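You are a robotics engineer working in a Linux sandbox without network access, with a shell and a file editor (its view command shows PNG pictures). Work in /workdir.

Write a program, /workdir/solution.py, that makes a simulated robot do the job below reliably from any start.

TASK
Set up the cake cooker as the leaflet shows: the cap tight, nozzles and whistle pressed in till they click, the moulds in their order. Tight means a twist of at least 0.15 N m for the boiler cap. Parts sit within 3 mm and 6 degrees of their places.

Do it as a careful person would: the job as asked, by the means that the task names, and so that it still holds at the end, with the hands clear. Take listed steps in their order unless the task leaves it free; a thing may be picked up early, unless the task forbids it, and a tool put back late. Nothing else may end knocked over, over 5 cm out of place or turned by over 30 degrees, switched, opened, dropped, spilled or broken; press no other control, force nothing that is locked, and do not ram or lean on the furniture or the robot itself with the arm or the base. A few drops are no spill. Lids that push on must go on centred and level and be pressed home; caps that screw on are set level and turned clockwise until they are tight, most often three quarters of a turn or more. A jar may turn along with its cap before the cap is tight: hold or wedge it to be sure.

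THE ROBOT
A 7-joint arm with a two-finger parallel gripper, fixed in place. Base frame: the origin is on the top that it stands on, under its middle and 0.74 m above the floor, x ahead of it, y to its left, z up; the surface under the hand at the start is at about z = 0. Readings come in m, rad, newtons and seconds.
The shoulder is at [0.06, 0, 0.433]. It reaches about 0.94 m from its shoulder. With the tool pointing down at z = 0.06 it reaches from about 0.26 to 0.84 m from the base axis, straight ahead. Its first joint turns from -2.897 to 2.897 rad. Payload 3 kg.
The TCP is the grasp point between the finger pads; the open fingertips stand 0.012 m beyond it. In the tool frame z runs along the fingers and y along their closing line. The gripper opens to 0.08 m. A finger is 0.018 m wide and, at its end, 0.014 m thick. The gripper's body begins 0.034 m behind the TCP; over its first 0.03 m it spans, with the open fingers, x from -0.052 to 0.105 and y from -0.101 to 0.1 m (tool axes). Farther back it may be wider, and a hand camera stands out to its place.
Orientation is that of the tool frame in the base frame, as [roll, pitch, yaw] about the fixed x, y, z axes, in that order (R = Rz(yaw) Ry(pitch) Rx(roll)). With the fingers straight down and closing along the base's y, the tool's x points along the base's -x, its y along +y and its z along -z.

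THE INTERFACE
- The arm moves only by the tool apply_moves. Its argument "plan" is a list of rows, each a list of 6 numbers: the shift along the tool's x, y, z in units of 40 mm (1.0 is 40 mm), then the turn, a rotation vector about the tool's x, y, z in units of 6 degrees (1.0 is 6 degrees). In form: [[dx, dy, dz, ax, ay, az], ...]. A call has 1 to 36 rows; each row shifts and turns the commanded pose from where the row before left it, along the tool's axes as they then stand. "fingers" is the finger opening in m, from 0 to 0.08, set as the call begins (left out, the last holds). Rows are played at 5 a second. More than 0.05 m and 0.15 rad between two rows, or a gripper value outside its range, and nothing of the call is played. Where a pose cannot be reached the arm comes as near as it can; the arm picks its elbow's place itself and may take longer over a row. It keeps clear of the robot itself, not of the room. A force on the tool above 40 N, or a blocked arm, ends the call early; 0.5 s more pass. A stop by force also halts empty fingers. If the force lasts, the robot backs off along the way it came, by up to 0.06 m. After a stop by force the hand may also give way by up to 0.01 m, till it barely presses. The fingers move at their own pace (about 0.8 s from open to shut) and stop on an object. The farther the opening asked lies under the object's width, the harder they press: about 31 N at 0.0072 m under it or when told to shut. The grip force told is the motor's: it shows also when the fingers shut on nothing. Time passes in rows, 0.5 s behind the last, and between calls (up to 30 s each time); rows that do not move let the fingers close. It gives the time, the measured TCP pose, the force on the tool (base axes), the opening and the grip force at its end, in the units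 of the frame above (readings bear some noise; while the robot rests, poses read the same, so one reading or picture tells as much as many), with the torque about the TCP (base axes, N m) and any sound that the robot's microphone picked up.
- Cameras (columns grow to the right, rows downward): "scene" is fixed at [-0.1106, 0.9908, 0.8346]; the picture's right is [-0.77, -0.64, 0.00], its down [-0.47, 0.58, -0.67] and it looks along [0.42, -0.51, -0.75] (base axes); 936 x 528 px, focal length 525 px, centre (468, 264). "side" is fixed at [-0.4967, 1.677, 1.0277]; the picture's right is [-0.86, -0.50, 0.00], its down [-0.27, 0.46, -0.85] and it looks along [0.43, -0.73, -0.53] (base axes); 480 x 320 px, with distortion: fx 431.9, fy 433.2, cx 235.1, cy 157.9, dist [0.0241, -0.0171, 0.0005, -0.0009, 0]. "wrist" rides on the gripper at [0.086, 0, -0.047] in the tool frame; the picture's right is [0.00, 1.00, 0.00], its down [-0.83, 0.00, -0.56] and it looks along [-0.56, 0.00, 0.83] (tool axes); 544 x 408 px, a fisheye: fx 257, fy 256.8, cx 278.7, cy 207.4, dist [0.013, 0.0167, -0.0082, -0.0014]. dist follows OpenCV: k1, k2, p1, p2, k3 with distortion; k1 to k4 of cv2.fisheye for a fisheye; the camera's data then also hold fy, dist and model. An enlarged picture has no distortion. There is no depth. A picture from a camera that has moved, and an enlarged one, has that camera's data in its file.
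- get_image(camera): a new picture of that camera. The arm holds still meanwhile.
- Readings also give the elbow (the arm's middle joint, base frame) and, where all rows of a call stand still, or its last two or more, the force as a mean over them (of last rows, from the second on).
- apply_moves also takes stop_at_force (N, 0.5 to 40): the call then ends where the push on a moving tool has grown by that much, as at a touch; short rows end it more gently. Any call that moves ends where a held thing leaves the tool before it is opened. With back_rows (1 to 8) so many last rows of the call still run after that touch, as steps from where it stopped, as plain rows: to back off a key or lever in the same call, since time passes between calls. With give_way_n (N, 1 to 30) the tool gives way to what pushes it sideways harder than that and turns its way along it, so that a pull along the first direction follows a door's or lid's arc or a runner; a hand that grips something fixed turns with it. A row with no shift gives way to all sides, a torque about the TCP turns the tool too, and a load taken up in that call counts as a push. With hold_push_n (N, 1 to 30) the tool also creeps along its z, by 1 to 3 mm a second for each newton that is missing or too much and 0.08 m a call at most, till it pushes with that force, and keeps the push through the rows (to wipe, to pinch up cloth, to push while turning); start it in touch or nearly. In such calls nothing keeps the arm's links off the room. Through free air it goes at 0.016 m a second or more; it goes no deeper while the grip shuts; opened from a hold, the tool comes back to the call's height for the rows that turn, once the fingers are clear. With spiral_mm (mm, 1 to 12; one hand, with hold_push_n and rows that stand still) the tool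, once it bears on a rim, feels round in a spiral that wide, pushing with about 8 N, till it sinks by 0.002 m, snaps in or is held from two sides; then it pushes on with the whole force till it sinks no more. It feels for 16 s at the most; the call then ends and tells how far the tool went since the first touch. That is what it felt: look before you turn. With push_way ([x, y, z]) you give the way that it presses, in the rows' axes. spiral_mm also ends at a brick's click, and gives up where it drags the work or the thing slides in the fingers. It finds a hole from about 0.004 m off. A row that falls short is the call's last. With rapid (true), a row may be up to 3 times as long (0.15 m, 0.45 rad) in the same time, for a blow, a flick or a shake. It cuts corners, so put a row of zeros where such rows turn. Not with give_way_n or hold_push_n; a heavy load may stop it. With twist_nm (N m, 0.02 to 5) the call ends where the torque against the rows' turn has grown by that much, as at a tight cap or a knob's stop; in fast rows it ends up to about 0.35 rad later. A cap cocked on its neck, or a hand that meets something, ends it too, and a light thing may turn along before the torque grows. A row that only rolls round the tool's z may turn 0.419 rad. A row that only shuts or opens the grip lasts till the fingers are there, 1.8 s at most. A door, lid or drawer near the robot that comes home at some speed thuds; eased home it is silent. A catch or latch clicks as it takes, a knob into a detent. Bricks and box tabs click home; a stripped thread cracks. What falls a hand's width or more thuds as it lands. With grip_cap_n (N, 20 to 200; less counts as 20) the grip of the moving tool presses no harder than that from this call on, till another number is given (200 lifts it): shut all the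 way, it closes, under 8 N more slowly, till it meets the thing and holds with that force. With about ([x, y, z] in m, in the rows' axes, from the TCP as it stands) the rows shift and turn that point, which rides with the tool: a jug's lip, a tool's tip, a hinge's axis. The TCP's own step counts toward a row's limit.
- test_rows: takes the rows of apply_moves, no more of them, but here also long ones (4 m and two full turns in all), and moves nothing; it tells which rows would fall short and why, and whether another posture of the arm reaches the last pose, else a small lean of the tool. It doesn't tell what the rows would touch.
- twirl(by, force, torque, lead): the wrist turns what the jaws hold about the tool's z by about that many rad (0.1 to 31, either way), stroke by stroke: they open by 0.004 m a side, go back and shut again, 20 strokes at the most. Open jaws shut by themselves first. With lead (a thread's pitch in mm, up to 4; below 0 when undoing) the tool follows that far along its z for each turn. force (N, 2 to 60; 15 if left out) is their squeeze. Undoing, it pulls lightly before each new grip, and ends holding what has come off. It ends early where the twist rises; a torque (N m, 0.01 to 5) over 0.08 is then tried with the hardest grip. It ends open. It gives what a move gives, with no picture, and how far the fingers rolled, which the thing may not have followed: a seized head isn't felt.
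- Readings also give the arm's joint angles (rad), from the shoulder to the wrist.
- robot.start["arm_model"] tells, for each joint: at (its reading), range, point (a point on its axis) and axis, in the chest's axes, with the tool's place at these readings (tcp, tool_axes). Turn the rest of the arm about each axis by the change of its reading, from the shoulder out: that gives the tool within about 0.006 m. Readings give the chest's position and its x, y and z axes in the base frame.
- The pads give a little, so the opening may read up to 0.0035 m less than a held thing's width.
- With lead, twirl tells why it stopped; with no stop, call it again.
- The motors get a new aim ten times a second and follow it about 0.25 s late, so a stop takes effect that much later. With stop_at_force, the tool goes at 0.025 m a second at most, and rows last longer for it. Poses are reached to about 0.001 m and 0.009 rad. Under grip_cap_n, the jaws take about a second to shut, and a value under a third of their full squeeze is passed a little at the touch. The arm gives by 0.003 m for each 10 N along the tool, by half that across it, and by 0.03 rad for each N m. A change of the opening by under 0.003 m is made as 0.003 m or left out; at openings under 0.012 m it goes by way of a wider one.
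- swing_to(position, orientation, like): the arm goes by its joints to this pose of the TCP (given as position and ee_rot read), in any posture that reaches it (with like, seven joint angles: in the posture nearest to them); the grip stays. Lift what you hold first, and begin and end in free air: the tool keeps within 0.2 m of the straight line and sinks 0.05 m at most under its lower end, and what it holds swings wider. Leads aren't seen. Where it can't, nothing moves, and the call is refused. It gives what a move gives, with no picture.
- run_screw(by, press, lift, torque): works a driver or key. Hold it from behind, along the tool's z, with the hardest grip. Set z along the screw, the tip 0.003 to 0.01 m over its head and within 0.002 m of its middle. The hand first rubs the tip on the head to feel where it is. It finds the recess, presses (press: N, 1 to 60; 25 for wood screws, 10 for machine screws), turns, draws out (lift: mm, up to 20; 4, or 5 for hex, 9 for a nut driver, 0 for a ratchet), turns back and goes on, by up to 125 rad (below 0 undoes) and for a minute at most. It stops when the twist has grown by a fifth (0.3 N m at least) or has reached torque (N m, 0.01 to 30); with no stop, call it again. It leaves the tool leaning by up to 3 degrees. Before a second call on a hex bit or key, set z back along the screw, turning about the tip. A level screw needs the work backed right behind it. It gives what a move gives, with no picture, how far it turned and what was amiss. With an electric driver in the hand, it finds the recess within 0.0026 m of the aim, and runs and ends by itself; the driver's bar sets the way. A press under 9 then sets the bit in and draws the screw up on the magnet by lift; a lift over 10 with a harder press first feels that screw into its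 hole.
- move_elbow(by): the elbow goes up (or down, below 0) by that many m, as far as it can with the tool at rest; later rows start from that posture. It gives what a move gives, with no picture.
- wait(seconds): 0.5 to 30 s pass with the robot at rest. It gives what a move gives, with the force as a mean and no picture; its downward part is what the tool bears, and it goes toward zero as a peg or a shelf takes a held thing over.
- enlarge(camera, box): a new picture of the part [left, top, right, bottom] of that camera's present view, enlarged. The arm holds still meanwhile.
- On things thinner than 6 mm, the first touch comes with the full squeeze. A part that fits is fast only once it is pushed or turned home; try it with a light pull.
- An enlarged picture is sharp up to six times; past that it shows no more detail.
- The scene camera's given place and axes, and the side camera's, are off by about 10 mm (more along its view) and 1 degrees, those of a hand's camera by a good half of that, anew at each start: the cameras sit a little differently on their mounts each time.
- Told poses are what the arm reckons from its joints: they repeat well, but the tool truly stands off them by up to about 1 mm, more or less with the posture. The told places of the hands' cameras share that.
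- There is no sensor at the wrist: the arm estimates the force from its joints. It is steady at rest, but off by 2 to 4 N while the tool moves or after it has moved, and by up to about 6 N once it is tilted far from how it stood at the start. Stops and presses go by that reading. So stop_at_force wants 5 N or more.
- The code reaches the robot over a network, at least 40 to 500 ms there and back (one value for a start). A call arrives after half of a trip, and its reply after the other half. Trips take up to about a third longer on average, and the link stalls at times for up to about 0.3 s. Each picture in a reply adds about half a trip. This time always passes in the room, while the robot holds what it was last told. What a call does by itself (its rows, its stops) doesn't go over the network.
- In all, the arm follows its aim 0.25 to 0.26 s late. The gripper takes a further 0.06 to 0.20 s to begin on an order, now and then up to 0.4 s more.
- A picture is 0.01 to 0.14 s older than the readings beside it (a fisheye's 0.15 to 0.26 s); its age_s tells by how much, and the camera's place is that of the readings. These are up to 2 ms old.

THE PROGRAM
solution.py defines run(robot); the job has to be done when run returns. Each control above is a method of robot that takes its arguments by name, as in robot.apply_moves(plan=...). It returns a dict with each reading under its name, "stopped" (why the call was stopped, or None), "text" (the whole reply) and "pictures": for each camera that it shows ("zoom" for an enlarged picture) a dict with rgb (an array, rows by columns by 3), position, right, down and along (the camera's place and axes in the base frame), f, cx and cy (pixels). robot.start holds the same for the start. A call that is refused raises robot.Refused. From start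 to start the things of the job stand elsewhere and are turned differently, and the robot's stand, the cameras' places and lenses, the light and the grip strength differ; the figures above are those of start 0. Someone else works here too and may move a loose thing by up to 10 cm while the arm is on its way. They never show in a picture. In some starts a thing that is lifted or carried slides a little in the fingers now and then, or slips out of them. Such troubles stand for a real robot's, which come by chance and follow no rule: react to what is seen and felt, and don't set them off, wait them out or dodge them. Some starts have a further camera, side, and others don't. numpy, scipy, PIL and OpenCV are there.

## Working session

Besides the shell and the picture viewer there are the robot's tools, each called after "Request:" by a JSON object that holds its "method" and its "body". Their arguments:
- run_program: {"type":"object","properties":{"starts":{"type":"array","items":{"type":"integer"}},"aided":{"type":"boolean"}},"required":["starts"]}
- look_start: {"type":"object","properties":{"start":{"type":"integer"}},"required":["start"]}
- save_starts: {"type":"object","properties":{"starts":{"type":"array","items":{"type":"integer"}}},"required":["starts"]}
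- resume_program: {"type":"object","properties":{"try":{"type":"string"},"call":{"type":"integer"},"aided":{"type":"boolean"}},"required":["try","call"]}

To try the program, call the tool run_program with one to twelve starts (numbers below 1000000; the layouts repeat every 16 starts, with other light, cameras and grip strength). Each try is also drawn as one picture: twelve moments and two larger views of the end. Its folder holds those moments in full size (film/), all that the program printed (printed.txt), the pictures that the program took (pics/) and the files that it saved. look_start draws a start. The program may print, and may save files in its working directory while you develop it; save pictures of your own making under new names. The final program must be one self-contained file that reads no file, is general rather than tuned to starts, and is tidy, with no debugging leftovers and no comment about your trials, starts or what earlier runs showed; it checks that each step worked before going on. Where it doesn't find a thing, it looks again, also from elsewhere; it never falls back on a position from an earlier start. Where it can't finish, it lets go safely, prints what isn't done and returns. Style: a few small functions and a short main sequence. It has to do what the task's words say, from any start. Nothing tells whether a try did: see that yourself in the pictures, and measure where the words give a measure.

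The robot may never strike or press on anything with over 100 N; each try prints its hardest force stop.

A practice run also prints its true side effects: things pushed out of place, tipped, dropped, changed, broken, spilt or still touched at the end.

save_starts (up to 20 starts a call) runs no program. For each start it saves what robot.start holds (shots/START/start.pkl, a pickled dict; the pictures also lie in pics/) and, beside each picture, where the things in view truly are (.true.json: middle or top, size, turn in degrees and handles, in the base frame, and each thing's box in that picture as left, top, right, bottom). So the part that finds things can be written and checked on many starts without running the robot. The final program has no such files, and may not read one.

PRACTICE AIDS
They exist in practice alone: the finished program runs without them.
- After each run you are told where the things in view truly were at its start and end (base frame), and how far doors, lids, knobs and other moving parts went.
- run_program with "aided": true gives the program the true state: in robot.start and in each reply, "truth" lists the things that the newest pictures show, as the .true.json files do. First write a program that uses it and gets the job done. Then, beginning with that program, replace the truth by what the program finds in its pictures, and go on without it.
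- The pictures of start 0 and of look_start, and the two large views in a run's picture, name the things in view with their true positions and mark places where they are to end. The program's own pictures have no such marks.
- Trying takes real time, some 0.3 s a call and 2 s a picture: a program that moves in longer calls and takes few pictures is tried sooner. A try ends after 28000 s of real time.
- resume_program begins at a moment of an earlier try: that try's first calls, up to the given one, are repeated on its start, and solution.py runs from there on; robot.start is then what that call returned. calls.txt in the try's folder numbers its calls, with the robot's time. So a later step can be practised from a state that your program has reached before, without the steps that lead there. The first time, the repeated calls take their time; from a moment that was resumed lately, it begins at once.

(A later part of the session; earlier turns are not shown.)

View /workdir/runs/002_start0/pics/001_zoom.png

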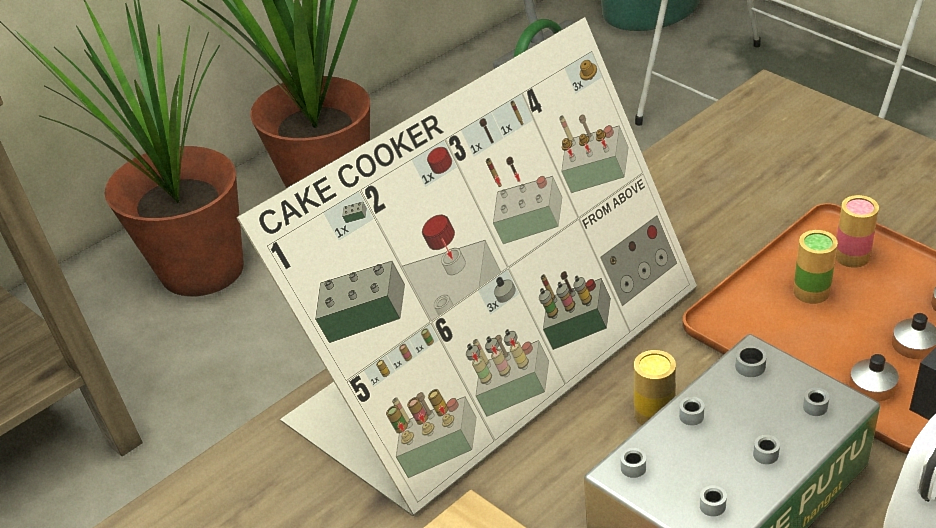

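View /workdir/runs/002_start0/pics/002_zoom.png

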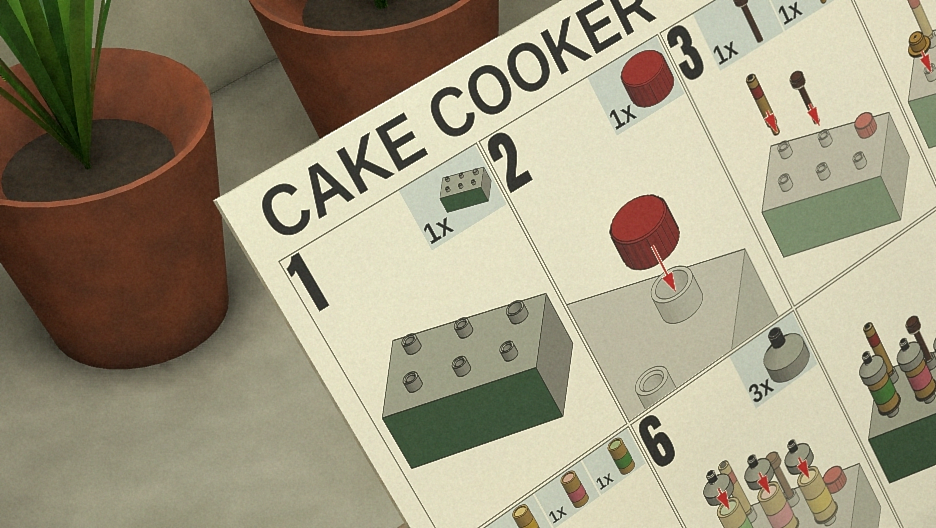

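View /workdir/runs/002_start0/pics/003_zoom.png

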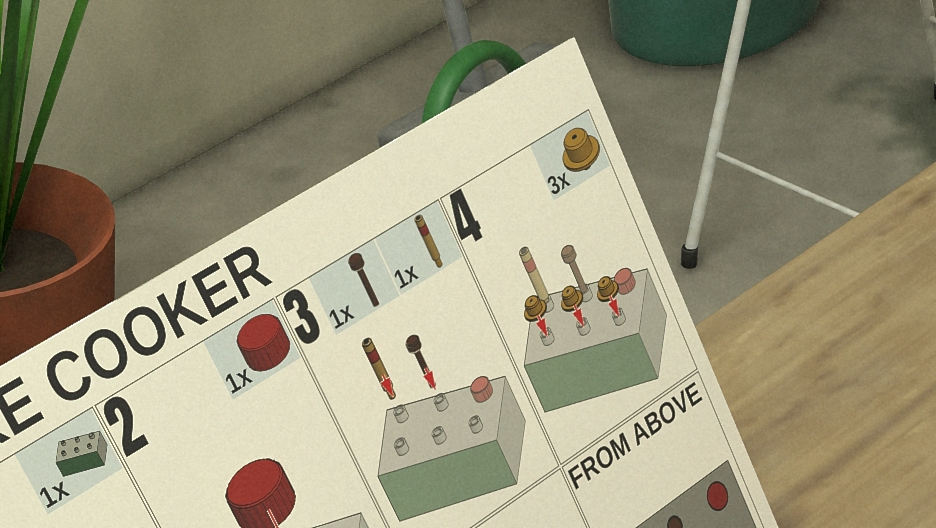

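View /workdir/runs/002_start0/pics/004_zoom.png

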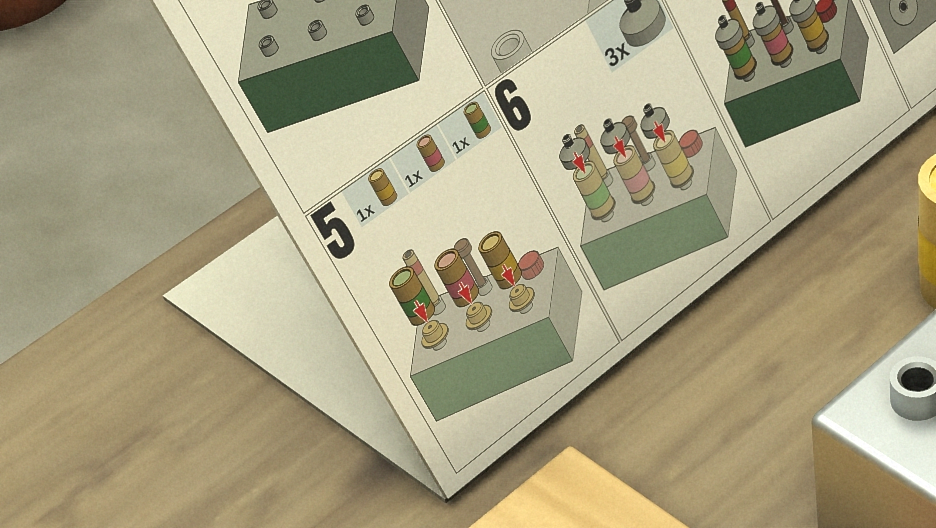

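View /workdir/runs/002_start0/pics/005_zoom.png

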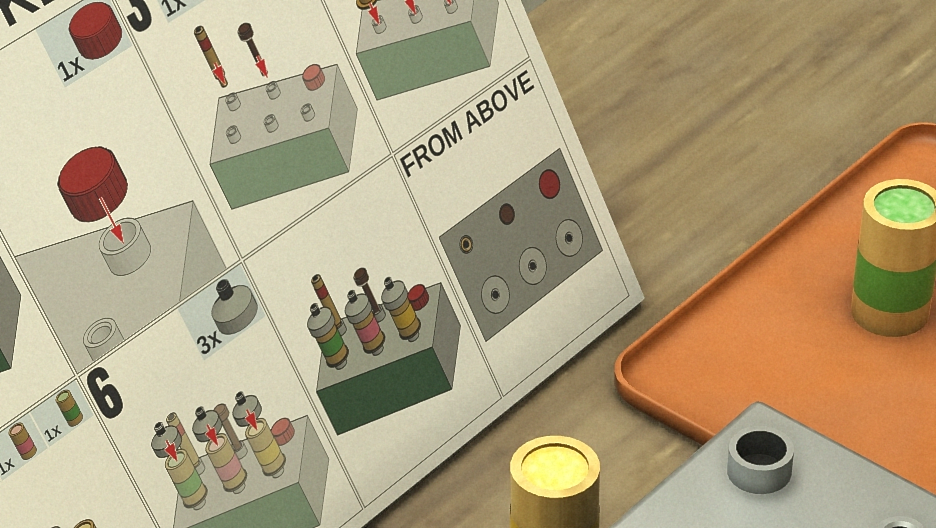

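View /workdir/runs/002_start0/pics/006_zoom.png

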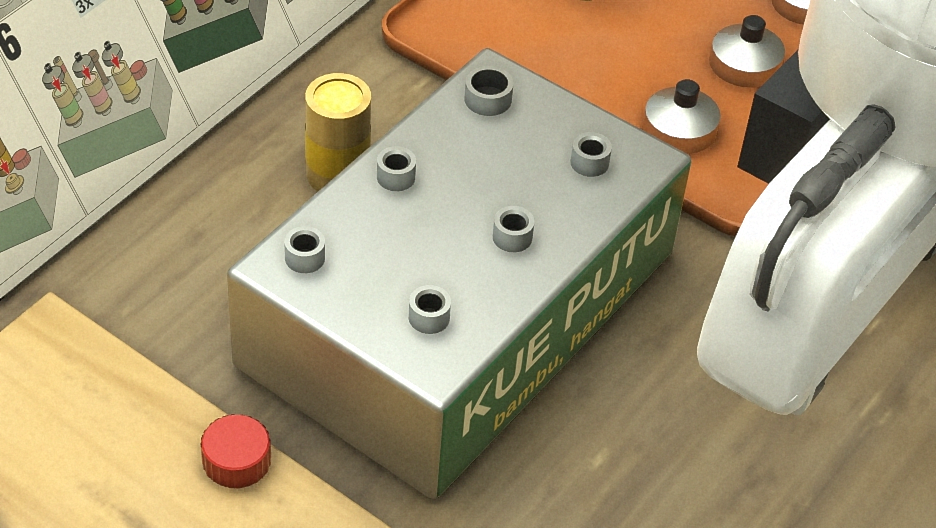

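View /workdir/runs/002_start0/pics/007_zoom.png

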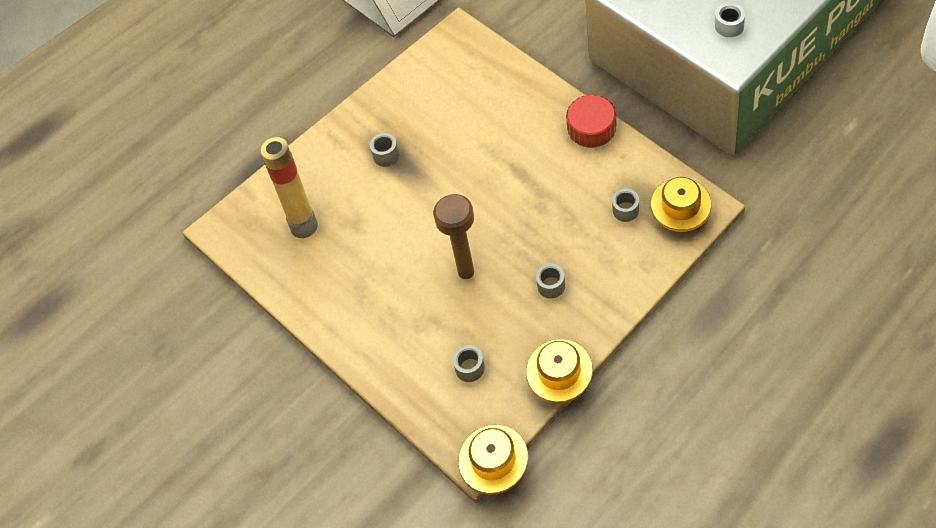

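View /workdir/runs/002_start0/pics/008_zoom.png

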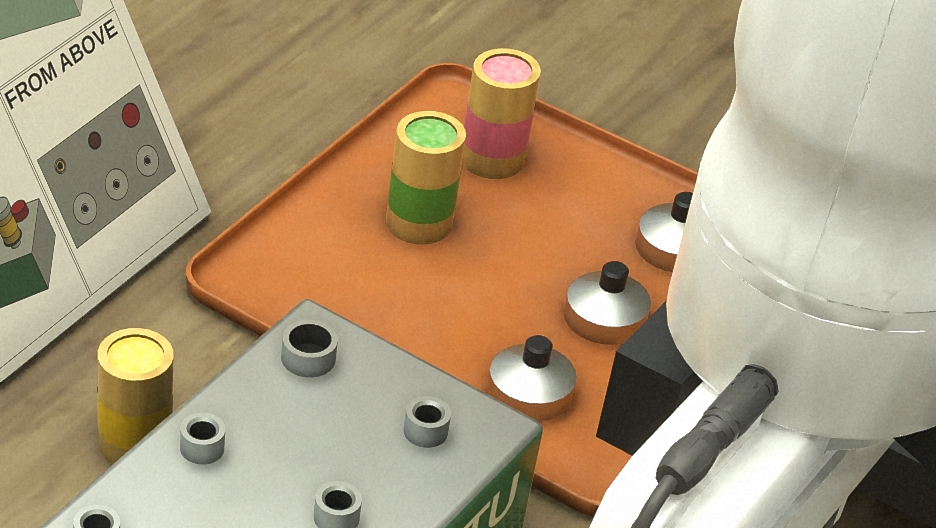

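```bash
cd /workdir; mkdir -p dev; python3 - <<'EOF'
import pickle, json, numpy as np, cv2
ims=[]
for s in range(16):
    d=pickle.load(open(f'shots/{s}/start.pkl','rb'))
    print(s, d['position'], d['ee_rot'], d['joint angles'], d['chest position'], list(d['pictures']))
    sc=d['pictures']['scene']
    print('   scene', sc['position'], sc['along'], sc['f'], sc['rgb'].shape)
    th={}
    for c in d['pictures']:
        for t in json.load(open(f'shots/{s}/pics/000_{c}.true.json'))['things']:
            th[(t['name'],tuple(t['centre']))]=t
    for k,t in sorted(th.items()):
        print('      ',t['name'],t['centre'],t['size'],t['yaw'],t['tilt'],t['foot_top_z'])
    ims.append(sc['rgb'][:,:,::-1])
for k in range(4):
    a=ims[4*k:4*k+4]
    cv2.imwrite(f'dev/sheet{k}.png', np.vstack([np.hstack(a[:2]),np.hstack(a[2:])]))
EOF
```

```text
0 [0.0087, 0.5401, 0.3271] [3.141, 0.0, -3.142] [1.845, 0.117, -0.182, 2.211, 0.03, 0.815, 1.646] [0.0001, -0.0001, 0.4329] ['scene', 'wrist', 'side']
   scene [-0.1106  0.9908  0.8346] [ 0.4233 -0.5142 -0.746 ] 525.0 (528, 936, 3)
       bamboo whistle [0.395, 0.78, 0.059] [0.018, 0.018, 0.1] -90.0 0 [0.009, 0.109]
       boiler cap [0.293, 0.581, 0.018] [0.037, 0.037, 0.018] 7.0 0 [0.009, 0.027]
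       cake boiler [0.27, 0.41, 0.05] [0.24, 0.15, 0.099] -90.0 0 [0.0, 0.099]
       cake pusher [0.278, 0.731, 0.051] [0.026, 0.026, 0.084] -140.0 0 [0.009, 0.093]
       green bamboo mould [0.38, 0.12, 0.038] [0.04, 0.04, 0.068] -90.0 0 [0.004, 0.072]
       mould lid [0.25, 0.04, 0.023] [0.048, 0.048, 0.037] -90.0 0 [0.004, 0.041]
       mould lid [0.25, 0.12, 0.023] [0.048, 0.048, 0.037] -90.0 0 [0.004, 0.041]
       mould lid [0.25, 0.2, 0.023] [0.048, 0.048, 0.037] -90.0 0 [0.004, 0.041]
       pink bamboo mould [0.38, 0.04, 0.038] [0.04, 0.04, 0.068] -90.0 0 [0.004, 0.072]
       steam nozzle [0.165, 0.817, 0.024] [0.044, 0.044, 0.03] 36.0 0 [0.009, 0.039]
       steam nozzle [0.173, 0.747, 0.024] [0.044, 0.044, 0.03] -97.0 0 [0.009, 0.039]
       steam nozzle [0.192, 0.597, 0.024] [0.044, 0.044, 0.03] -73.0 0 [0.009, 0.039]
       yellow bamboo mould [0.396, 0.37, 0.034] [0.04, 0.04, 0.068] -117.0 0 [0.0, 0.068]
1 [0.1513, 0.4764, 0.2932] [3.141, 0.0, 3.14] [1.368, 0.028, 0.014, 2.433, 0.0, 0.681, 1.382] [0.0002, -0.0, 0.433] ['scene', 'wrist', 'side']
   scene [0.5547 0.946  0.7788] [-0.4288 -0.5517 -0.7154] 574.6 (528, 936, 3)
       bamboo whistle [0.395, 0.68, 0.059] [0.018, 0.018, 0.1] -90.0 0 [0.009, 0.109]
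       boiler cap [0.317, 0.5, 0.018] [0.037, 0.037, 0.018] 37.0 0 [0.009, 0.027]
       cake boiler [0.279, 0.323, 0.05] [0.24, 0.15, 0.099] -89.0 0 [0.0, 0.099]
       cake pusher [0.296, 0.671, 0.051] [0.026, 0.026, 0.084] 124.0 0 [0.009, 0.093]
       green bamboo mould [0.38, 0.02, 0.038] [0.04, 0.04, 0.068] -90.0 0 [0.004, 0.072]
       mould lid [0.25, -0.06, 0.023] [0.048, 0.048, 0.037] -90.0 0 [0.004, 0.041]
       mould lid [0.25, 0.02, 0.023] [0.048, 0.048, 0.037] -90.0 0 [0.004, 0.041]
       mould lid [0.25, 0.1, 0.023] [0.048, 0.048, 0.037] -90.0 0 [0.004, 0.041]
       nozzle board [0.31, 0.6, 0.013] [0.28, 0.3, 0.025] -90.0 0 [0.0, 0.025]
       pink bamboo mould [0.38, -0.06, 0.038] [0.04, 0.04, 0.068] -90.0 0 [0.004, 0.072]
       steam nozzle [0.134, 0.711, 0.015] [0.044, 0.044, 0.03] 85.0 0 [0.0, 0.03]
       steam nozzle [0.178, 0.517, 0.024] [0.044, 0.044, 0.03] -158.0 0 [0.009, 0.039]
       steam nozzle [0.194, 0.62, 0.024] [0.044, 0.044, 0.03] -167.0 35 [-0.006, 0.054]
       yellow bamboo mould [0.347, 0.125, 0.038] [0.04, 0.04, 0.068] 171.0 0 [0.004, 0.072]
2 [0.0557, 0.5071, 0.3551] [3.142, 0.0, 3.141] [1.478, -0.024, 0.101, 2.309, 0.003, 0.859, 1.578] [0.0, -0.0, 0.4329] ['scene', 'wrist', 'side']
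   scene [0.0198 0.946  0.9125] [ 0.239  -0.5353 -0.8102] 478.8 (528, 936, 3)
       bamboo whistle [0.395, 0.73, 0.059] [0.018, 0.018, 0.1] -90.0 0 [0.009, 0.109]
       boiler cap [0.291, 0.546, 0.018] [0.037, 0.037, 0.018] -94.0 0 [0.009, 0.027]
       cake boiler [0.292, 0.367, 0.05] [0.24, 0.15, 0.099] -93.0 0 [0.0, 0.099]
       cake pusher [0.26, 0.707, 0.051] [0.026, 0.026, 0.084] 80.0 0 [0.009, 0.093]
       green bamboo mould [0.38, 0.07, 0.038] [0.04, 0.04, 0.068] -90.0 0 [0.004, 0.072]
       mould lid [0.25, -0.01, 0.023] [0.048, 0.048, 0.037] -90.0 0 [0.004, 0.041]
       mould lid [0.25, 0.07, 0.023] [0.048, 0.048, 0.037] -90.0 0 [0.004, 0.041]
       mould lid [0.25, 0.15, 0.023] [0.048, 0.048, 0.037] -90.0 0 [0.004, 0.041]
       pink bamboo mould [0.38, -0.01, 0.038] [0.04, 0.04, 0.068] -90.0 0 [0.004, 0.072]
       steam nozzle [0.168, 0.682, 0.024] [0.044, 0.044, 0.03] -180.0 0 [0.009, 0.039]
       steam nozzle [0.184, 0.802, 0.018] [0.044, 0.044, 0.03] 175.0 49 [-0.01, 0.047]
       steam nozzle [0.239, 0.622, 0.024] [0.044, 0.044, 0.03] 70.0 35 [-0.006, 0.054]
       yellow bamboo mould [0.417, 0.186, 0.038] [0.04, 0.04, 0.068] -52.0 0 [0.004, 0.072]
3 [0.5081, 0.0979, 0.3764] [3.142, -0.002, -3.142] [0.168, -0.195, 0.045, 2.44, 0.012, 0.897, 0.206] [-0.0002, -0.0001, 0.4329] ['scene', 'wrist', 'side']
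   scene [-0.1549  1.0552  0.6588] [ 0.4308 -0.6996 -0.57  ] 554.9 (528, 936, 3)
       bamboo whistle [0.395, 0.68, 0.059] [0.018, 0.018, 0.1] -90.0 0 [0.009, 0.109]
       boiler cap [0.413, 0.389, 0.009] [0.037, 0.037, 0.018] -58.0 0 [0.0, 0.018]
       cake boiler [0.27, 0.31, 0.05] [0.24, 0.15, 0.099] -90.0 0 [0.0, 0.099]
       cake cooker leaflet [0.578, 0.336, 0.133] [0.42, 0.193, 0.265] -91.0 0 [0.0, 0.265]
       cake pusher [0.392, 0.737, 0.051] [0.026, 0.026, 0.084] 38.0 0 [0.009, 0.093]
       green bamboo mould [0.38, 0.02, 0.038] [0.04, 0.04, 0.068] -90.0 0 [0.004, 0.072]
       mould lid [0.25, -0.06, 0.023] [0.048, 0.048, 0.037] -90.0 0 [0.004, 0.041]
       mould lid [0.25, 0.02, 0.023] [0.048, 0.048, 0.037] -90.0 0 [0.004, 0.041]
       mould lid [0.25, 0.1, 0.023] [0.048, 0.048, 0.037] -90.0 0 [0.004, 0.041]
       mould tray [0.31, 0.02, 0.007] [0.28, 0.3, 0.013] -90.0 0 [0.0, 0.013]
       pink bamboo mould [0.38, -0.06, 0.038] [0.04, 0.04, 0.068] -90.0 0 [0.004, 0.072]
       steam nozzle [0.127, 0.694, 0.015] [0.044, 0.044, 0.03] 134.0 0 [0.0, 0.03]
       steam nozzle [0.192, 0.547, 0.024] [0.044, 0.044, 0.03] 51.0 0 [0.009, 0.039]
       steam nozzle [0.21, 0.473, 0.024] [0.044, 0.044, 0.03] -1.0 0 [0.009, 0.039]
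       yellow bamboo mould [0.408, 0.31, 0.034] [0.04, 0.04, 0.068] 114.0 0 [0.0, 0.068]
4 [0.402, 0.3587, 0.3699] [3.14, 0.0, 3.14] [0.766, -0.08, 0.042, 2.332, 0.005, 0.888, 0.808] [0.0001, -0.0002, 0.4328] ['scene', 'wrist', 'side']
   scene [-0.1119  0.9753  0.729 ] [ 0.3866 -0.6552 -0.649 ] 560.2 (528, 936, 3)
       bamboo whistle [0.372, 0.687, 0.059] [0.018, 0.018, 0.1] -89.0 0 [0.009, 0.109]
       boiler cap [0.289, 0.48, 0.018] [0.037, 0.037, 0.018] -127.0 0 [0.009, 0.027]
       cake boiler [0.279, 0.298, 0.05] [0.24, 0.15, 0.099] -90.0 0 [0.0, 0.099]
       cake cooker leaflet [0.579, 0.288, 0.133] [0.42, 0.193, 0.265] -89.0 0 [0.0, 0.265]
       cake pusher [0.413, 0.694, 0.051] [0.026, 0.026, 0.084] 21.0 0 [0.009, 0.093]
       green bamboo mould [0.38, 0.02, 0.038] [0.04, 0.04, 0.068] -90.0 0 [0.004, 0.072]
       mould lid [0.25, -0.06, 0.023] [0.048, 0.048, 0.037] -90.0 0 [0.004, 0.041]
       mould lid [0.25, 0.02, 0.023] [0.048, 0.048, 0.037] -90.0 0 [0.004, 0.041]
       mould lid [0.25, 0.1, 0.023] [0.048, 0.048, 0.037] -90.0 0 [0.004, 0.041]
       pink bamboo mould [0.38, -0.06, 0.038] [0.04, 0.04, 0.068] -90.0 0 [0.004, 0.072]
       steam nozzle [0.117, 0.641, 0.015] [0.044, 0.044, 0.03] -72.0 0 [0.0, 0.03]
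       steam nozzle [0.171, 0.508, 0.024] [0.044, 0.044, 0.03] -22.0 35 [-0.006, 0.054]
       steam nozzle [0.234, 0.704, 0.024] [0.044, 0.044, 0.03] -57.0 35 [-0.003, 0.05]
       yellow bamboo mould [0.388, 0.109, 0.038] [0.04, 0.04, 0.068] -95.0 0 [0.004, 0.072]
5 [0.1322, 0.3533, 0.3795] [-3.142, 0.0, 3.14] [1.332, -0.518, 0.038, 2.726, 0.024, 0.935, 1.351] [-0.0, 0.0001, 0.4331] ['scene', 'wrist', 'side']
   scene [-0.1621  0.9737  0.6696] [ 0.4051 -0.6525 -0.6404] 568.4 (528, 936, 3)
       bamboo whistle [0.376, 0.673, 0.059] [0.018, 0.018, 0.1] -92.0 0 [0.009, 0.109]
       boiler cap [0.422, 0.41, 0.009] [0.037, 0.037, 0.018] -20.0 0 [0.0, 0.018]
       cake boiler [0.276, 0.307, 0.05] [0.24, 0.15, 0.099] -85.0 0 [0.0, 0.099]
       cake pusher [0.312, 0.717, 0.051] [0.026, 0.026, 0.084] 107.0 0 [0.009, 0.093]
       green bamboo mould [0.38, 0.02, 0.038] [0.04, 0.04, 0.068] -90.0 0 [0.004, 0.072]
       mould lid [0.25, -0.06, 0.023] [0.048, 0.048, 0.037] -90.0 0 [0.004, 0.041]
       mould lid [0.25, 0.02, 0.023] [0.048, 0.048, 0.037] -90.0 0 [0.004, 0.041]
       mould lid [0.25, 0.1, 0.023] [0.048, 0.048, 0.037] -90.0 0 [0.004, 0.041]
       pink bamboo mould [0.38, -0.06, 0.038] [0.04, 0.04, 0.068] -90.0 0 [0.004, 0.072]
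       steam nozzle [0.126, 0.695, 0.015] [0.044, 0.044, 0.03] 140.0 0 [0.0, 0.03]
       steam nozzle [0.197, 0.489, 0.024] [0.044, 0.044, 0.03] 77.0 0 [0.009, 0.039]
       steam nozzle [0.213, 0.575, 0.024] [0.044, 0.044, 0.03] -90.0 35 [-0.003, 0.051]
       yellow bamboo mould [0.439, 0.317, 0.034] [0.04, 0.04, 0.068] -110.0 0 [0.0, 0.068]
6 [0.2771, 0.3982, 0.2958] [-3.141, 0.0, -3.141] [1.023, -0.061, 0.051, 2.536, 0.005, 0.668, 1.07] [-0.0, -0.0, 0.4329] ['scene', 'wrist', 'side']
   scene [-0.236   0.9662  0.6633] [ 0.501  -0.6643 -0.5547] 648.9 (528, 936, 3)
       bamboo whistle [0.395, 0.63, 0.059] [0.018, 0.018, 0.1] -90.0 0 [0.009, 0.109]
       boiler cap [0.41, 0.279, 0.009] [0.037, 0.037, 0.018] -18.0 0 [0.0, 0.018]
       cake boiler [0.274, 0.254, 0.05] [0.24, 0.15, 0.099] -96.0 0 [0.0, 0.099]
       cake cooker leaflet [0.578, 0.308, 0.133] [0.42, 0.193, 0.265] -89.0 0 [0.0, 0.265]
       cake pusher [0.398, 0.676, 0.051] [0.026, 0.026, 0.084] 140.0 0 [0.009, 0.093]
       green bamboo mould [0.38, -0.03, 0.038] [0.04, 0.04, 0.068] -90.0 0 [0.004, 0.072]
       mould lid [0.25, -0.11, 0.023] [0.048, 0.048, 0.037] -90.0 0 [0.004, 0.041]
       mould lid [0.25, -0.03, 0.023] [0.048, 0.048, 0.037] -90.0 0 [0.004, 0.041]
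       mould lid [0.25, 0.05, 0.023] [0.048, 0.048, 0.037] -90.0 0 [0.004, 0.041]
       nozzle board [0.31, 0.55, 0.013] [0.28, 0.3, 0.025] -90.0 0 [0.0, 0.025]
       pink bamboo mould [0.38, -0.11, 0.038] [0.04, 0.04, 0.068] -90.0 0 [0.004, 0.072]
       steam nozzle [0.125, 0.404, 0.015] [0.044, 0.044, 0.03] -180.0 0 [0.0, 0.03]
       steam nozzle [0.166, 0.619, 0.024] [0.044, 0.044, 0.03] 159.0 0 [0.009, 0.039]
       steam nozzle [0.239, 0.441, 0.024] [0.044, 0.044, 0.03] -174.0 0 [0.009, 0.039]
       yellow bamboo mould [0.357, 0.081, 0.038] [0.04, 0.04, 0.068] -155.0 0 [0.004, 0.072]
7 [0.4218, 0.1294, 0.3209] [-3.142, 0.0, 3.14] [0.314, -0.321, 0.031, 2.731, 0.016, 0.731, 0.333] [-0.0, 0.0, 0.4329] ['scene', 'wrist', 'side']
   scene [-0.1194  1.2077  1.0851] [ 0.3373 -0.6141 -0.7135] 725.3 (528, 936, 3)
       bamboo whistle [0.395, 0.68, 0.059] [0.018, 0.018, 0.1] -90.0 0 [0.009, 0.109]
       boiler cap [0.432, 0.521, 0.018] [0.037, 0.037, 0.018] 113.0 0 [0.009, 0.027]
       cake boiler [0.27, 0.31, 0.05] [0.24, 0.15, 0.099] -90.0 0 [0.0, 0.099]
       cake cooker leaflet [0.584, 0.281, 0.133] [0.42, 0.193, 0.265] -91.0 0 [0.0, 0.265]
       cake pusher [0.503, 0.7, 0.01] [0.026, 0.026, 0.084] 83.0 84 [-0.012, 0.032]
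       green bamboo mould [0.38, 0.02, 0.038] [0.04, 0.04, 0.068] -90.0 0 [0.004, 0.072]
       mould lid [0.25, -0.06, 0.023] [0.048, 0.048, 0.037] -90.0 0 [0.004, 0.041]
       mould lid [0.25, 0.02, 0.023] [0.048, 0.048, 0.037] -90.0 0 [0.004, 0.041]
       mould lid [0.25, 0.1, 0.023] [0.048, 0.048, 0.037] -90.0 0 [0.004, 0.041]
       mould tray [0.31, 0.02, 0.007] [0.28, 0.3, 0.013] -90.0 0 [0.0, 0.013]
       pink bamboo mould [0.38, -0.06, 0.038] [0.04, 0.04, 0.068] -90.0 0 [0.004, 0.072]
       steam nozzle [0.19, 0.533, 0.024] [0.044, 0.044, 0.03] -175.0 35 [-0.003, 0.05]
       steam nozzle [0.195, 0.71, 0.024] [0.044, 0.044, 0.03] 77.0 0 [0.009, 0.039]
       steam nozzle [0.213, 0.636, 0.024] [0.044, 0.044, 0.03] 161.0 0 [0.009, 0.039]
       yellow bamboo mould [0.408, 0.373, 0.034] [0.04, 0.04, 0.068] -37.0 0 [0.0, 0.068]
8 [0.4281, 0.0239, 0.3777] [3.142, 0.0, 3.138] [0.03, -0.487, 0.035, 2.707, 0.021, 0.922, 0.051] [0.0, -0.0001, 0.4328] ['scene', 'wrist', 'side']
   scene [-0.0296  0.7349  0.9242] [ 0.3029 -0.4252 -0.8529] 447.8 (528, 936, 3)
       bamboo whistle [0.381, 0.617, 0.059] [0.018, 0.018, 0.1] -90.0 0 [0.009, 0.109]
       boiler cap [0.274, 0.467, 0.018] [0.037, 0.037, 0.018] 158.0 0 [0.009, 0.027]
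       cake boiler [0.274, 0.265, 0.05] [0.24, 0.15, 0.099] -169.0 0 [0.0, 0.099]
       cake cooker leaflet [0.57, 0.26, 0.133] [0.42, 0.193, 0.265] -90.0 0 [0.0, 0.265]
       cake pusher [0.311, 0.53, 0.051] [0.026, 0.026, 0.084] -165.0 0 [0.009, 0.093]
       green bamboo mould [0.38, -0.03, 0.038] [0.04, 0.04, 0.068] -90.0 0 [0.004, 0.072]
       mould lid [0.25, -0.11, 0.023] [0.048, 0.048, 0.037] -90.0 0 [0.004, 0.041]
       mould lid [0.25, -0.03, 0.023] [0.048, 0.048, 0.037] -90.0 0 [0.004, 0.041]
       mould lid [0.25, 0.05, 0.023] [0.048, 0.048, 0.037] -90.0 0 [0.004, 0.041]
       mould tray [0.31, -0.03, 0.007] [0.28, 0.3, 0.013] -90.0 0 [0.0, 0.013]
       pink bamboo mould [0.38, -0.11, 0.038] [0.04, 0.04, 0.068] -90.0 0 [0.004, 0.072]
       steam nozzle [0.122, 0.582, 0.015] [0.044, 0.044, 0.03] -7.0 0 [0.0, 0.03]
       steam nozzle [0.124, 0.647, 0.015] [0.044, 0.044, 0.03] -17.0 0 [0.0, 0.03]
       steam nozzle [0.197, 0.651, 0.024] [0.044, 0.044, 0.03] 158.0 35 [-0.006, 0.054]
       yellow bamboo mould [0.404, 0.063, 0.038] [0.04, 0.04, 0.068] -147.0 0 [0.004, 0.072]
9 [0.4309, 0.0439, 0.367] [3.141, 0.0, -3.142] [0.105, -0.452, 0.014, 2.709, 0.009, 0.885, 0.112] [0.0001, 0.0001, 0.4331] ['scene', 'wrist', 'side']
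   scene [-0.1029  0.8758  0.8579] [ 0.415  -0.4879 -0.768 ] 491.7 (528, 936, 3)
       bamboo whistle [0.395, 0.68, 0.059] [0.018, 0.018, 0.1] -90.0 0 [0.009, 0.109]
       boiler cap [0.418, 0.505, 0.018] [0.037, 0.037, 0.018] 6.0 0 [0.009, 0.027]
       cake boiler [0.277, 0.335, 0.05] [0.24, 0.15, 0.099] 10.0 0 [0.0, 0.099]
       cake cooker leaflet [0.57, 0.31, 0.133] [0.42, 0.193, 0.265] -90.0 0 [0.0, 0.265]
       cake pusher [0.503, 0.64, 0.01] [0.026, 0.026, 0.084] -98.0 84 [-0.012, 0.032]
       green bamboo mould [0.38, 0.02, 0.038] [0.04, 0.04, 0.068] -90.0 0 [0.004, 0.072]
       mould lid [0.25, -0.06, 0.023] [0.048, 0.048, 0.037] -90.0 0 [0.004, 0.041]
       mould lid [0.25, 0.02, 0.023] [0.048, 0.048, 0.037] -90.0 0 [0.004, 0.041]
       mould lid [0.25, 0.1, 0.023] [0.048, 0.048, 0.037] -90.0 0 [0.004, 0.041]
       mould tray [0.31, 0.02, 0.007] [0.28, 0.3, 0.013] -90.0 0 [0.0, 0.013]
       pink bamboo mould [0.38, -0.06, 0.038] [0.04, 0.04, 0.068] -90.0 0 [0.004, 0.072]
       steam nozzle [0.156, 0.75, 0.015] [0.044, 0.044, 0.03] 179.0 0 [0.0, 0.03]
       steam nozzle [0.233, 0.569, 0.024] [0.044, 0.044, 0.03] -170.0 0 [0.009, 0.039]
       steam nozzle [0.246, 0.736, 0.024] [0.044, 0.044, 0.03] 136.0 0 [0.009, 0.039]
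       yellow bamboo mould [0.365, 0.186, 0.034] [0.04, 0.04, 0.068] -20.0 0 [0.0, 0.068]
10 [0.3858, 0.2937, 0.3534] [3.142, -0.002, 3.14] [0.698, -0.218, 0.037, 2.531, 0.01, 0.829, 0.726] [0.0001, 0.0, 0.433] ['scene', 'wrist', 'side']
   scene [0.0756 0.7176 0.9031] [ 0.245  -0.4848 -0.8396] 526.4 (528, 936, 3)
       bamboo whistle [0.395, 0.58, 0.059] [0.018, 0.018, 0.1] -90.0 0 [0.009, 0.109]
       boiler cap [0.411, 0.374, 0.018] [0.037, 0.037, 0.018] 149.0 0 [0.009, 0.027]
       cake boiler [0.317, 0.211, 0.05] [0.24, 0.15, 0.099] -90.0 0 [0.0, 0.099]
       cake cooker leaflet [0.584, 0.217, 0.133] [0.42, 0.193, 0.265] -91.0 0 [0.0, 0.265]
       cake pusher [0.436, 0.565, 0.051] [0.026, 0.026, 0.084] -68.0 0 [0.009, 0.093]
       green bamboo mould [0.38, -0.08, 0.038] [0.04, 0.04, 0.068] -90.0 0 [0.004, 0.072]
       mould lid [0.25, -0.16, 0.023] [0.048, 0.048, 0.037] -90.0 0 [0.004, 0.041]
       mould lid [0.25, -0.08, 0.023] [0.048, 0.048, 0.037] -90.0 0 [0.004, 0.041]
       mould lid [0.25, 0.0, 0.023] [0.048, 0.048, 0.037] -90.0 0 [0.004, 0.041]
       nozzle board [0.31, 0.5, 0.013] [0.28, 0.3, 0.025] -90.0 0 [0.0, 0.025]
       pink bamboo mould [0.38, -0.16, 0.038] [0.04, 0.04, 0.068] -90.0 0 [0.004, 0.072]
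       steam nozzle [0.133, 0.54, 0.015] [0.044, 0.044, 0.03] -60.0 0 [0.0, 0.03]
       steam nozzle [0.179, 0.383, 0.024] [0.044, 0.044, 0.03] 64.0 0 [0.009, 0.039]
       steam nozzle [0.248, 0.384, 0.024] [0.044, 0.044, 0.03] 177.0 0 [0.009, 0.039]
       yellow bamboo mould [0.353, 0.013, 0.038] [0.04, 0.04, 0.068] 5.0 0 [0.004, 0.072]
11 [0.4689, 0.3052, 0.2946] [3.141, -0.002, 3.14] [0.621, 0.089, 0.019, 2.346, -0.002, 0.709, 0.644] [0.0001, -0.0001, 0.4332] ['scene', 'wrist', 'side']
   scene [-0.1572  0.8032  0.8608] [ 0.3864 -0.4946 -0.7785] 503.4 (528, 936, 3)
       bamboo whistle [0.389, 0.675, 0.059] [0.018, 0.018, 0.1] -91.0 0 [0.009, 0.109]
       boiler cap [0.428, 0.261, 0.009] [0.037, 0.037, 0.018] -78.0 0 [0.0, 0.018]
       cake boiler [0.27, 0.31, 0.05] [0.24, 0.15, 0.099] -90.0 0 [0.0, 0.099]
       cake cooker leaflet [0.575, 0.298, 0.133] [0.42, 0.193, 0.265] -90.0 0 [0.0, 0.265]
       cake pusher [0.326, 0.545, 0.051] [0.026, 0.026, 0.084] 162.0 0 [0.009, 0.093]
       green bamboo mould [0.38, 0.02, 0.038] [0.04, 0.04, 0.068] -90.0 0 [0.004, 0.072]
       mould lid [0.25, -0.06, 0.023] [0.048, 0.048, 0.037] -90.0 0 [0.004, 0.041]
       mould lid [0.25, 0.02, 0.023] [0.048, 0.048, 0.037] -90.0 0 [0.004, 0.041]
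       mould lid [0.25, 0.1, 0.023] [0.048, 0.048, 0.037] -90.0 0 [0.004, 0.041]
       mould tray [0.31, 0.02, 0.007] [0.28, 0.3, 0.013] -90.0 0 [0.0, 0.013]
       nozzle board [0.304, 0.596, 0.013] [0.28, 0.3, 0.025] -91.0 0 [0.0, 0.025]
       pink bamboo mould [0.38, -0.06, 0.038] [0.04, 0.04, 0.068] -90.0 0 [0.004, 0.072]
       steam nozzle [0.167, 0.733, 0.024] [0.044, 0.044, 0.03] 107.0 0 [0.009, 0.039]
       steam nozzle [0.177, 0.489, 0.024] [0.044, 0.044, 0.03] 90.0 0 [0.009, 0.039]
       steam nozzle [0.251, 0.686, 0.024] [0.044, 0.044, 0.03] 8.0 35 [-0.003, 0.05]
       yellow bamboo mould [0.394, 0.355, 0.034] [0.04, 0.04, 0.068] -113.0 0 [0.0, 0.068]
12 [0.4349, -0.0964, 0.344] [3.142, 0.0, 3.141] [-0.176, -0.363, -0.079, 2.698, -0.038, 0.806, -0.223] [0.0002, -0.0, 0.4329] ['scene', 'wrist', 'side']
   scene [0.304  0.5031 0.9071] [ 0.0781 -0.5309 -0.8438] 498.4 (528, 936, 3)
       bamboo whistle [0.689, 0.131, 0.059] [0.018, 0.018, 0.1] -135.0 0 [0.009, 0.109]
       boiler cap [0.489, 0.095, 0.018] [0.037, 0.037, 0.018] -94.0 0 [0.009, 0.027]
       cake boiler [0.349, -0.058, 0.05] [0.24, 0.15, 0.099] -66.0 0 [0.0, 0.099]
       cake cooker leaflet [0.551, -0.254, 0.133] [0.42, 0.193, 0.265] -135.0 0 [0.0, 0.265]
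       cake pusher [0.638, 0.018, 0.051] [0.026, 0.026, 0.084] -125.0 0 [0.009, 0.093]
       green bamboo mould [0.212, -0.325, 0.038] [0.04, 0.04, 0.068] -135.0 0 [0.004, 0.072]
       mould lid [0.064, -0.29, 0.023] [0.048, 0.048, 0.037] -135.0 0 [0.004, 0.041]
       mould lid [0.12, -0.233, 0.023] [0.048, 0.048, 0.037] -135.0 0 [0.004, 0.041]
       mould lid [0.177, -0.177, 0.023] [0.048, 0.048, 0.037] -135.0 0 [0.004, 0.041]
       nozzle board [0.573, 0.134, 0.013] [0.28, 0.3, 0.025] -135.0 0 [0.0, 0.025]
       pink bamboo mould [0.156, -0.382, 0.038] [0.04, 0.04, 0.068] -135.0 0 [0.004, 0.072]
       steam nozzle [0.411, 0.158, 0.024] [0.044, 0.044, 0.03] 167.0 0 [0.009, 0.039]
       steam nozzle [0.491, 0.298, 0.015] [0.044, 0.044, 0.03] 33.0 35 [-0.012, 0.041]
       steam nozzle [0.553, 0.225, 0.024] [0.044, 0.044, 0.03] 20.0 35 [-0.006, 0.054]
       yellow bamboo mould [0.261, -0.22, 0.038] [0.04, 0.04, 0.068] -146.0 0 [0.004, 0.072]
13 [0.4445, 0.123, 0.359] [3.14, 0.0, 3.136] [0.286, -0.339, 0.023, 2.632, 0.012, 0.845, 0.304] [-0.0001, 0.0001, 0.433] ['scene', 'wrist', 'side']
   scene [-0.2832  1.0299  1.1075] [ 0.3856 -0.5514 -0.7398] 725.3 (528, 936, 3)
       bamboo whistle [0.379, 0.672, 0.059] [0.018, 0.018, 0.1] -95.0 0 [0.009, 0.109]
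       boiler cap [0.392, 0.379, 0.009] [0.037, 0.037, 0.018] -104.0 0 [0.0, 0.018]
       cake boiler [0.27, 0.31, 0.05] [0.24, 0.15, 0.099] -90.0 0 [0.0, 0.099]
       cake cooker leaflet [0.573, 0.39, 0.133] [0.42, 0.193, 0.265] -88.0 0 [0.0, 0.265]
       cake pusher [0.304, 0.674, 0.051] [0.026, 0.026, 0.084] -36.0 0 [0.009, 0.093]
       green bamboo mould [0.38, 0.02, 0.038] [0.04, 0.04, 0.068] -90.0 0 [0.004, 0.072]
       mould lid [0.25, -0.06, 0.023] [0.048, 0.048, 0.037] -90.0 0 [0.004, 0.041]
       mould lid [0.25, 0.02, 0.023] [0.048, 0.048, 0.037] -90.0 0 [0.004, 0.041]
       mould lid [0.25, 0.1, 0.023] [0.048, 0.048, 0.037] -90.0 0 [0.004, 0.041]
       mould tray [0.31, 0.02, 0.007] [0.28, 0.3, 0.013] -90.0 0 [0.0, 0.013]
       pink bamboo mould [0.38, -0.06, 0.038] [0.04, 0.04, 0.068] -90.0 0 [0.004, 0.072]
       steam nozzle [0.172, 0.517, 0.024] [0.044, 0.044, 0.03] 27.0 35 [-0.003, 0.05]
       steam nozzle [0.174, 0.626, 0.024] [0.044, 0.044, 0.03] -110.0 0 [0.009, 0.039]
       steam nozzle [0.229, 0.716, 0.024] [0.044, 0.044, 0.03] 19.0 0 [0.009, 0.039]
       yellow bamboo mould [0.373, 0.111, 0.038] [0.04, 0.04, 0.068] -70.0 0 [0.004, 0.072]
14 [0.3082, 0.4627, 0.3471] [3.141, 0.0, -3.14] [1.073, 0.037, 0.005, 2.255, 0.0, 0.85, 1.077] [0.0001, -0.0001, 0.433] ['scene', 'wrist', 'side']
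   scene [-0.1925  0.6389  0.873 ] [ 0.5039 -0.3647 -0.783 ] 558.3 (528, 936, 3)
       bamboo whistle [0.395, 0.58, 0.059] [0.018, 0.018, 0.1] -90.0 0 [0.009, 0.109]
       boiler cap [0.35, 0.428, 0.018] [0.037, 0.037, 0.018] -74.0 0 [0.009, 0.027]
       cake boiler [0.32, 0.209, 0.05] [0.24, 0.15, 0.099] -73.0 0 [0.0, 0.099]
       cake cooker leaflet [0.581, 0.229, 0.133] [0.42, 0.193, 0.265] -90.0 0 [0.0, 0.265]
       cake pusher [0.45, 0.451, 0.051] [0.026, 0.026, 0.084] 161.0 0 [0.009, 0.093]
       green bamboo mould [0.38, -0.08, 0.038] [0.04, 0.04, 0.068] -90.0 0 [0.004, 0.072]
       mould lid [0.25, -0.16, 0.023] [0.048, 0.048, 0.037] -90.0 0 [0.004, 0.041]
       mould lid [0.25, -0.08, 0.023] [0.048, 0.048, 0.037] -90.0 0 [0.004, 0.041]
       mould lid [0.25, 0.0, 0.023] [0.048, 0.048, 0.037] -90.0 0 [0.004, 0.041]
       nozzle board [0.31, 0.5, 0.013] [0.28, 0.3, 0.025] -90.0 0 [0.0, 0.025]
       pink bamboo mould [0.38, -0.16, 0.038] [0.04, 0.04, 0.068] -90.0 0 [0.004, 0.072]
       steam nozzle [0.152, 0.607, 0.015] [0.044, 0.044, 0.03] 119.0 0 [0.0, 0.03]
       steam nozzle [0.194, 0.487, 0.024] [0.044, 0.044, 0.03] 88.0 35 [-0.006, 0.054]
       steam nozzle [0.21, 0.389, 0.024] [0.044, 0.044, 0.03] -14.0 0 [0.009, 0.039]
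       yellow bamboo mould [0.366, 0.001, 0.038] [0.04, 0.04, 0.068] 40.0 0 [0.004, 0.072]
15 [0.1577, 0.3941, 0.339] [-3.141, 0.0, 3.142] [1.302, -0.291, 0.026, 2.648, 0.01, 0.785, 1.321] [0.0001, 0.0, 0.433] ['scene', 'wrist', 'side']
   scene [-0.1269  1.0452  0.6498] [ 0.3825 -0.71   -0.5913] 607.5 (528, 936, 3)
       bamboo whistle [0.395, 0.68, 0.059] [0.018, 0.018, 0.1] -90.0 0 [0.009, 0.109]
       boiler cap [0.397, 0.499, 0.018] [0.037, 0.037, 0.018] -113.0 0 [0.009, 0.027]
       cake boiler [0.288, 0.319, 0.05] [0.24, 0.15, 0.099] -88.0 0 [0.0, 0.099]
       cake pusher [0.411, 0.575, 0.051] [0.026, 0.026, 0.084] 163.0 0 [0.009, 0.093]
       green bamboo mould [0.38, 0.02, 0.038] [0.04, 0.04, 0.068] -90.0 0 [0.004, 0.072]
       mould lid [0.25, -0.06, 0.023] [0.048, 0.048, 0.037] -90.0 0 [0.004, 0.041]
       mould lid [0.25, 0.02, 0.023] [0.048, 0.048, 0.037] -90.0 0 [0.004, 0.041]
       mould lid [0.25, 0.1, 0.023] [0.048, 0.048, 0.037] -90.0 0 [0.004, 0.041]
       nozzle board [0.31, 0.6, 0.013] [0.28, 0.3, 0.025] -90.0 0 [0.0, 0.025]
       pink bamboo mould [0.38, -0.06, 0.038] [0.04, 0.04, 0.068] -90.0 0 [0.004, 0.072]
       steam nozzle [0.128, 0.676, 0.015] [0.044, 0.044, 0.03] 99.0 0 [0.0, 0.03]
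       steam nozzle [0.194, 0.555, 0.024] [0.044, 0.044, 0.03] -132.0 0 [0.009, 0.039]
       steam nozzle [0.235, 0.646, 0.024] [0.044, 0.044, 0.03] 116.0 0 [0.009, 0.039]
       yellow bamboo mould [0.417, 0.201, 0.034] [0.04, 0.04, 0.068] -6.0 0 [0.0, 0.068]
```

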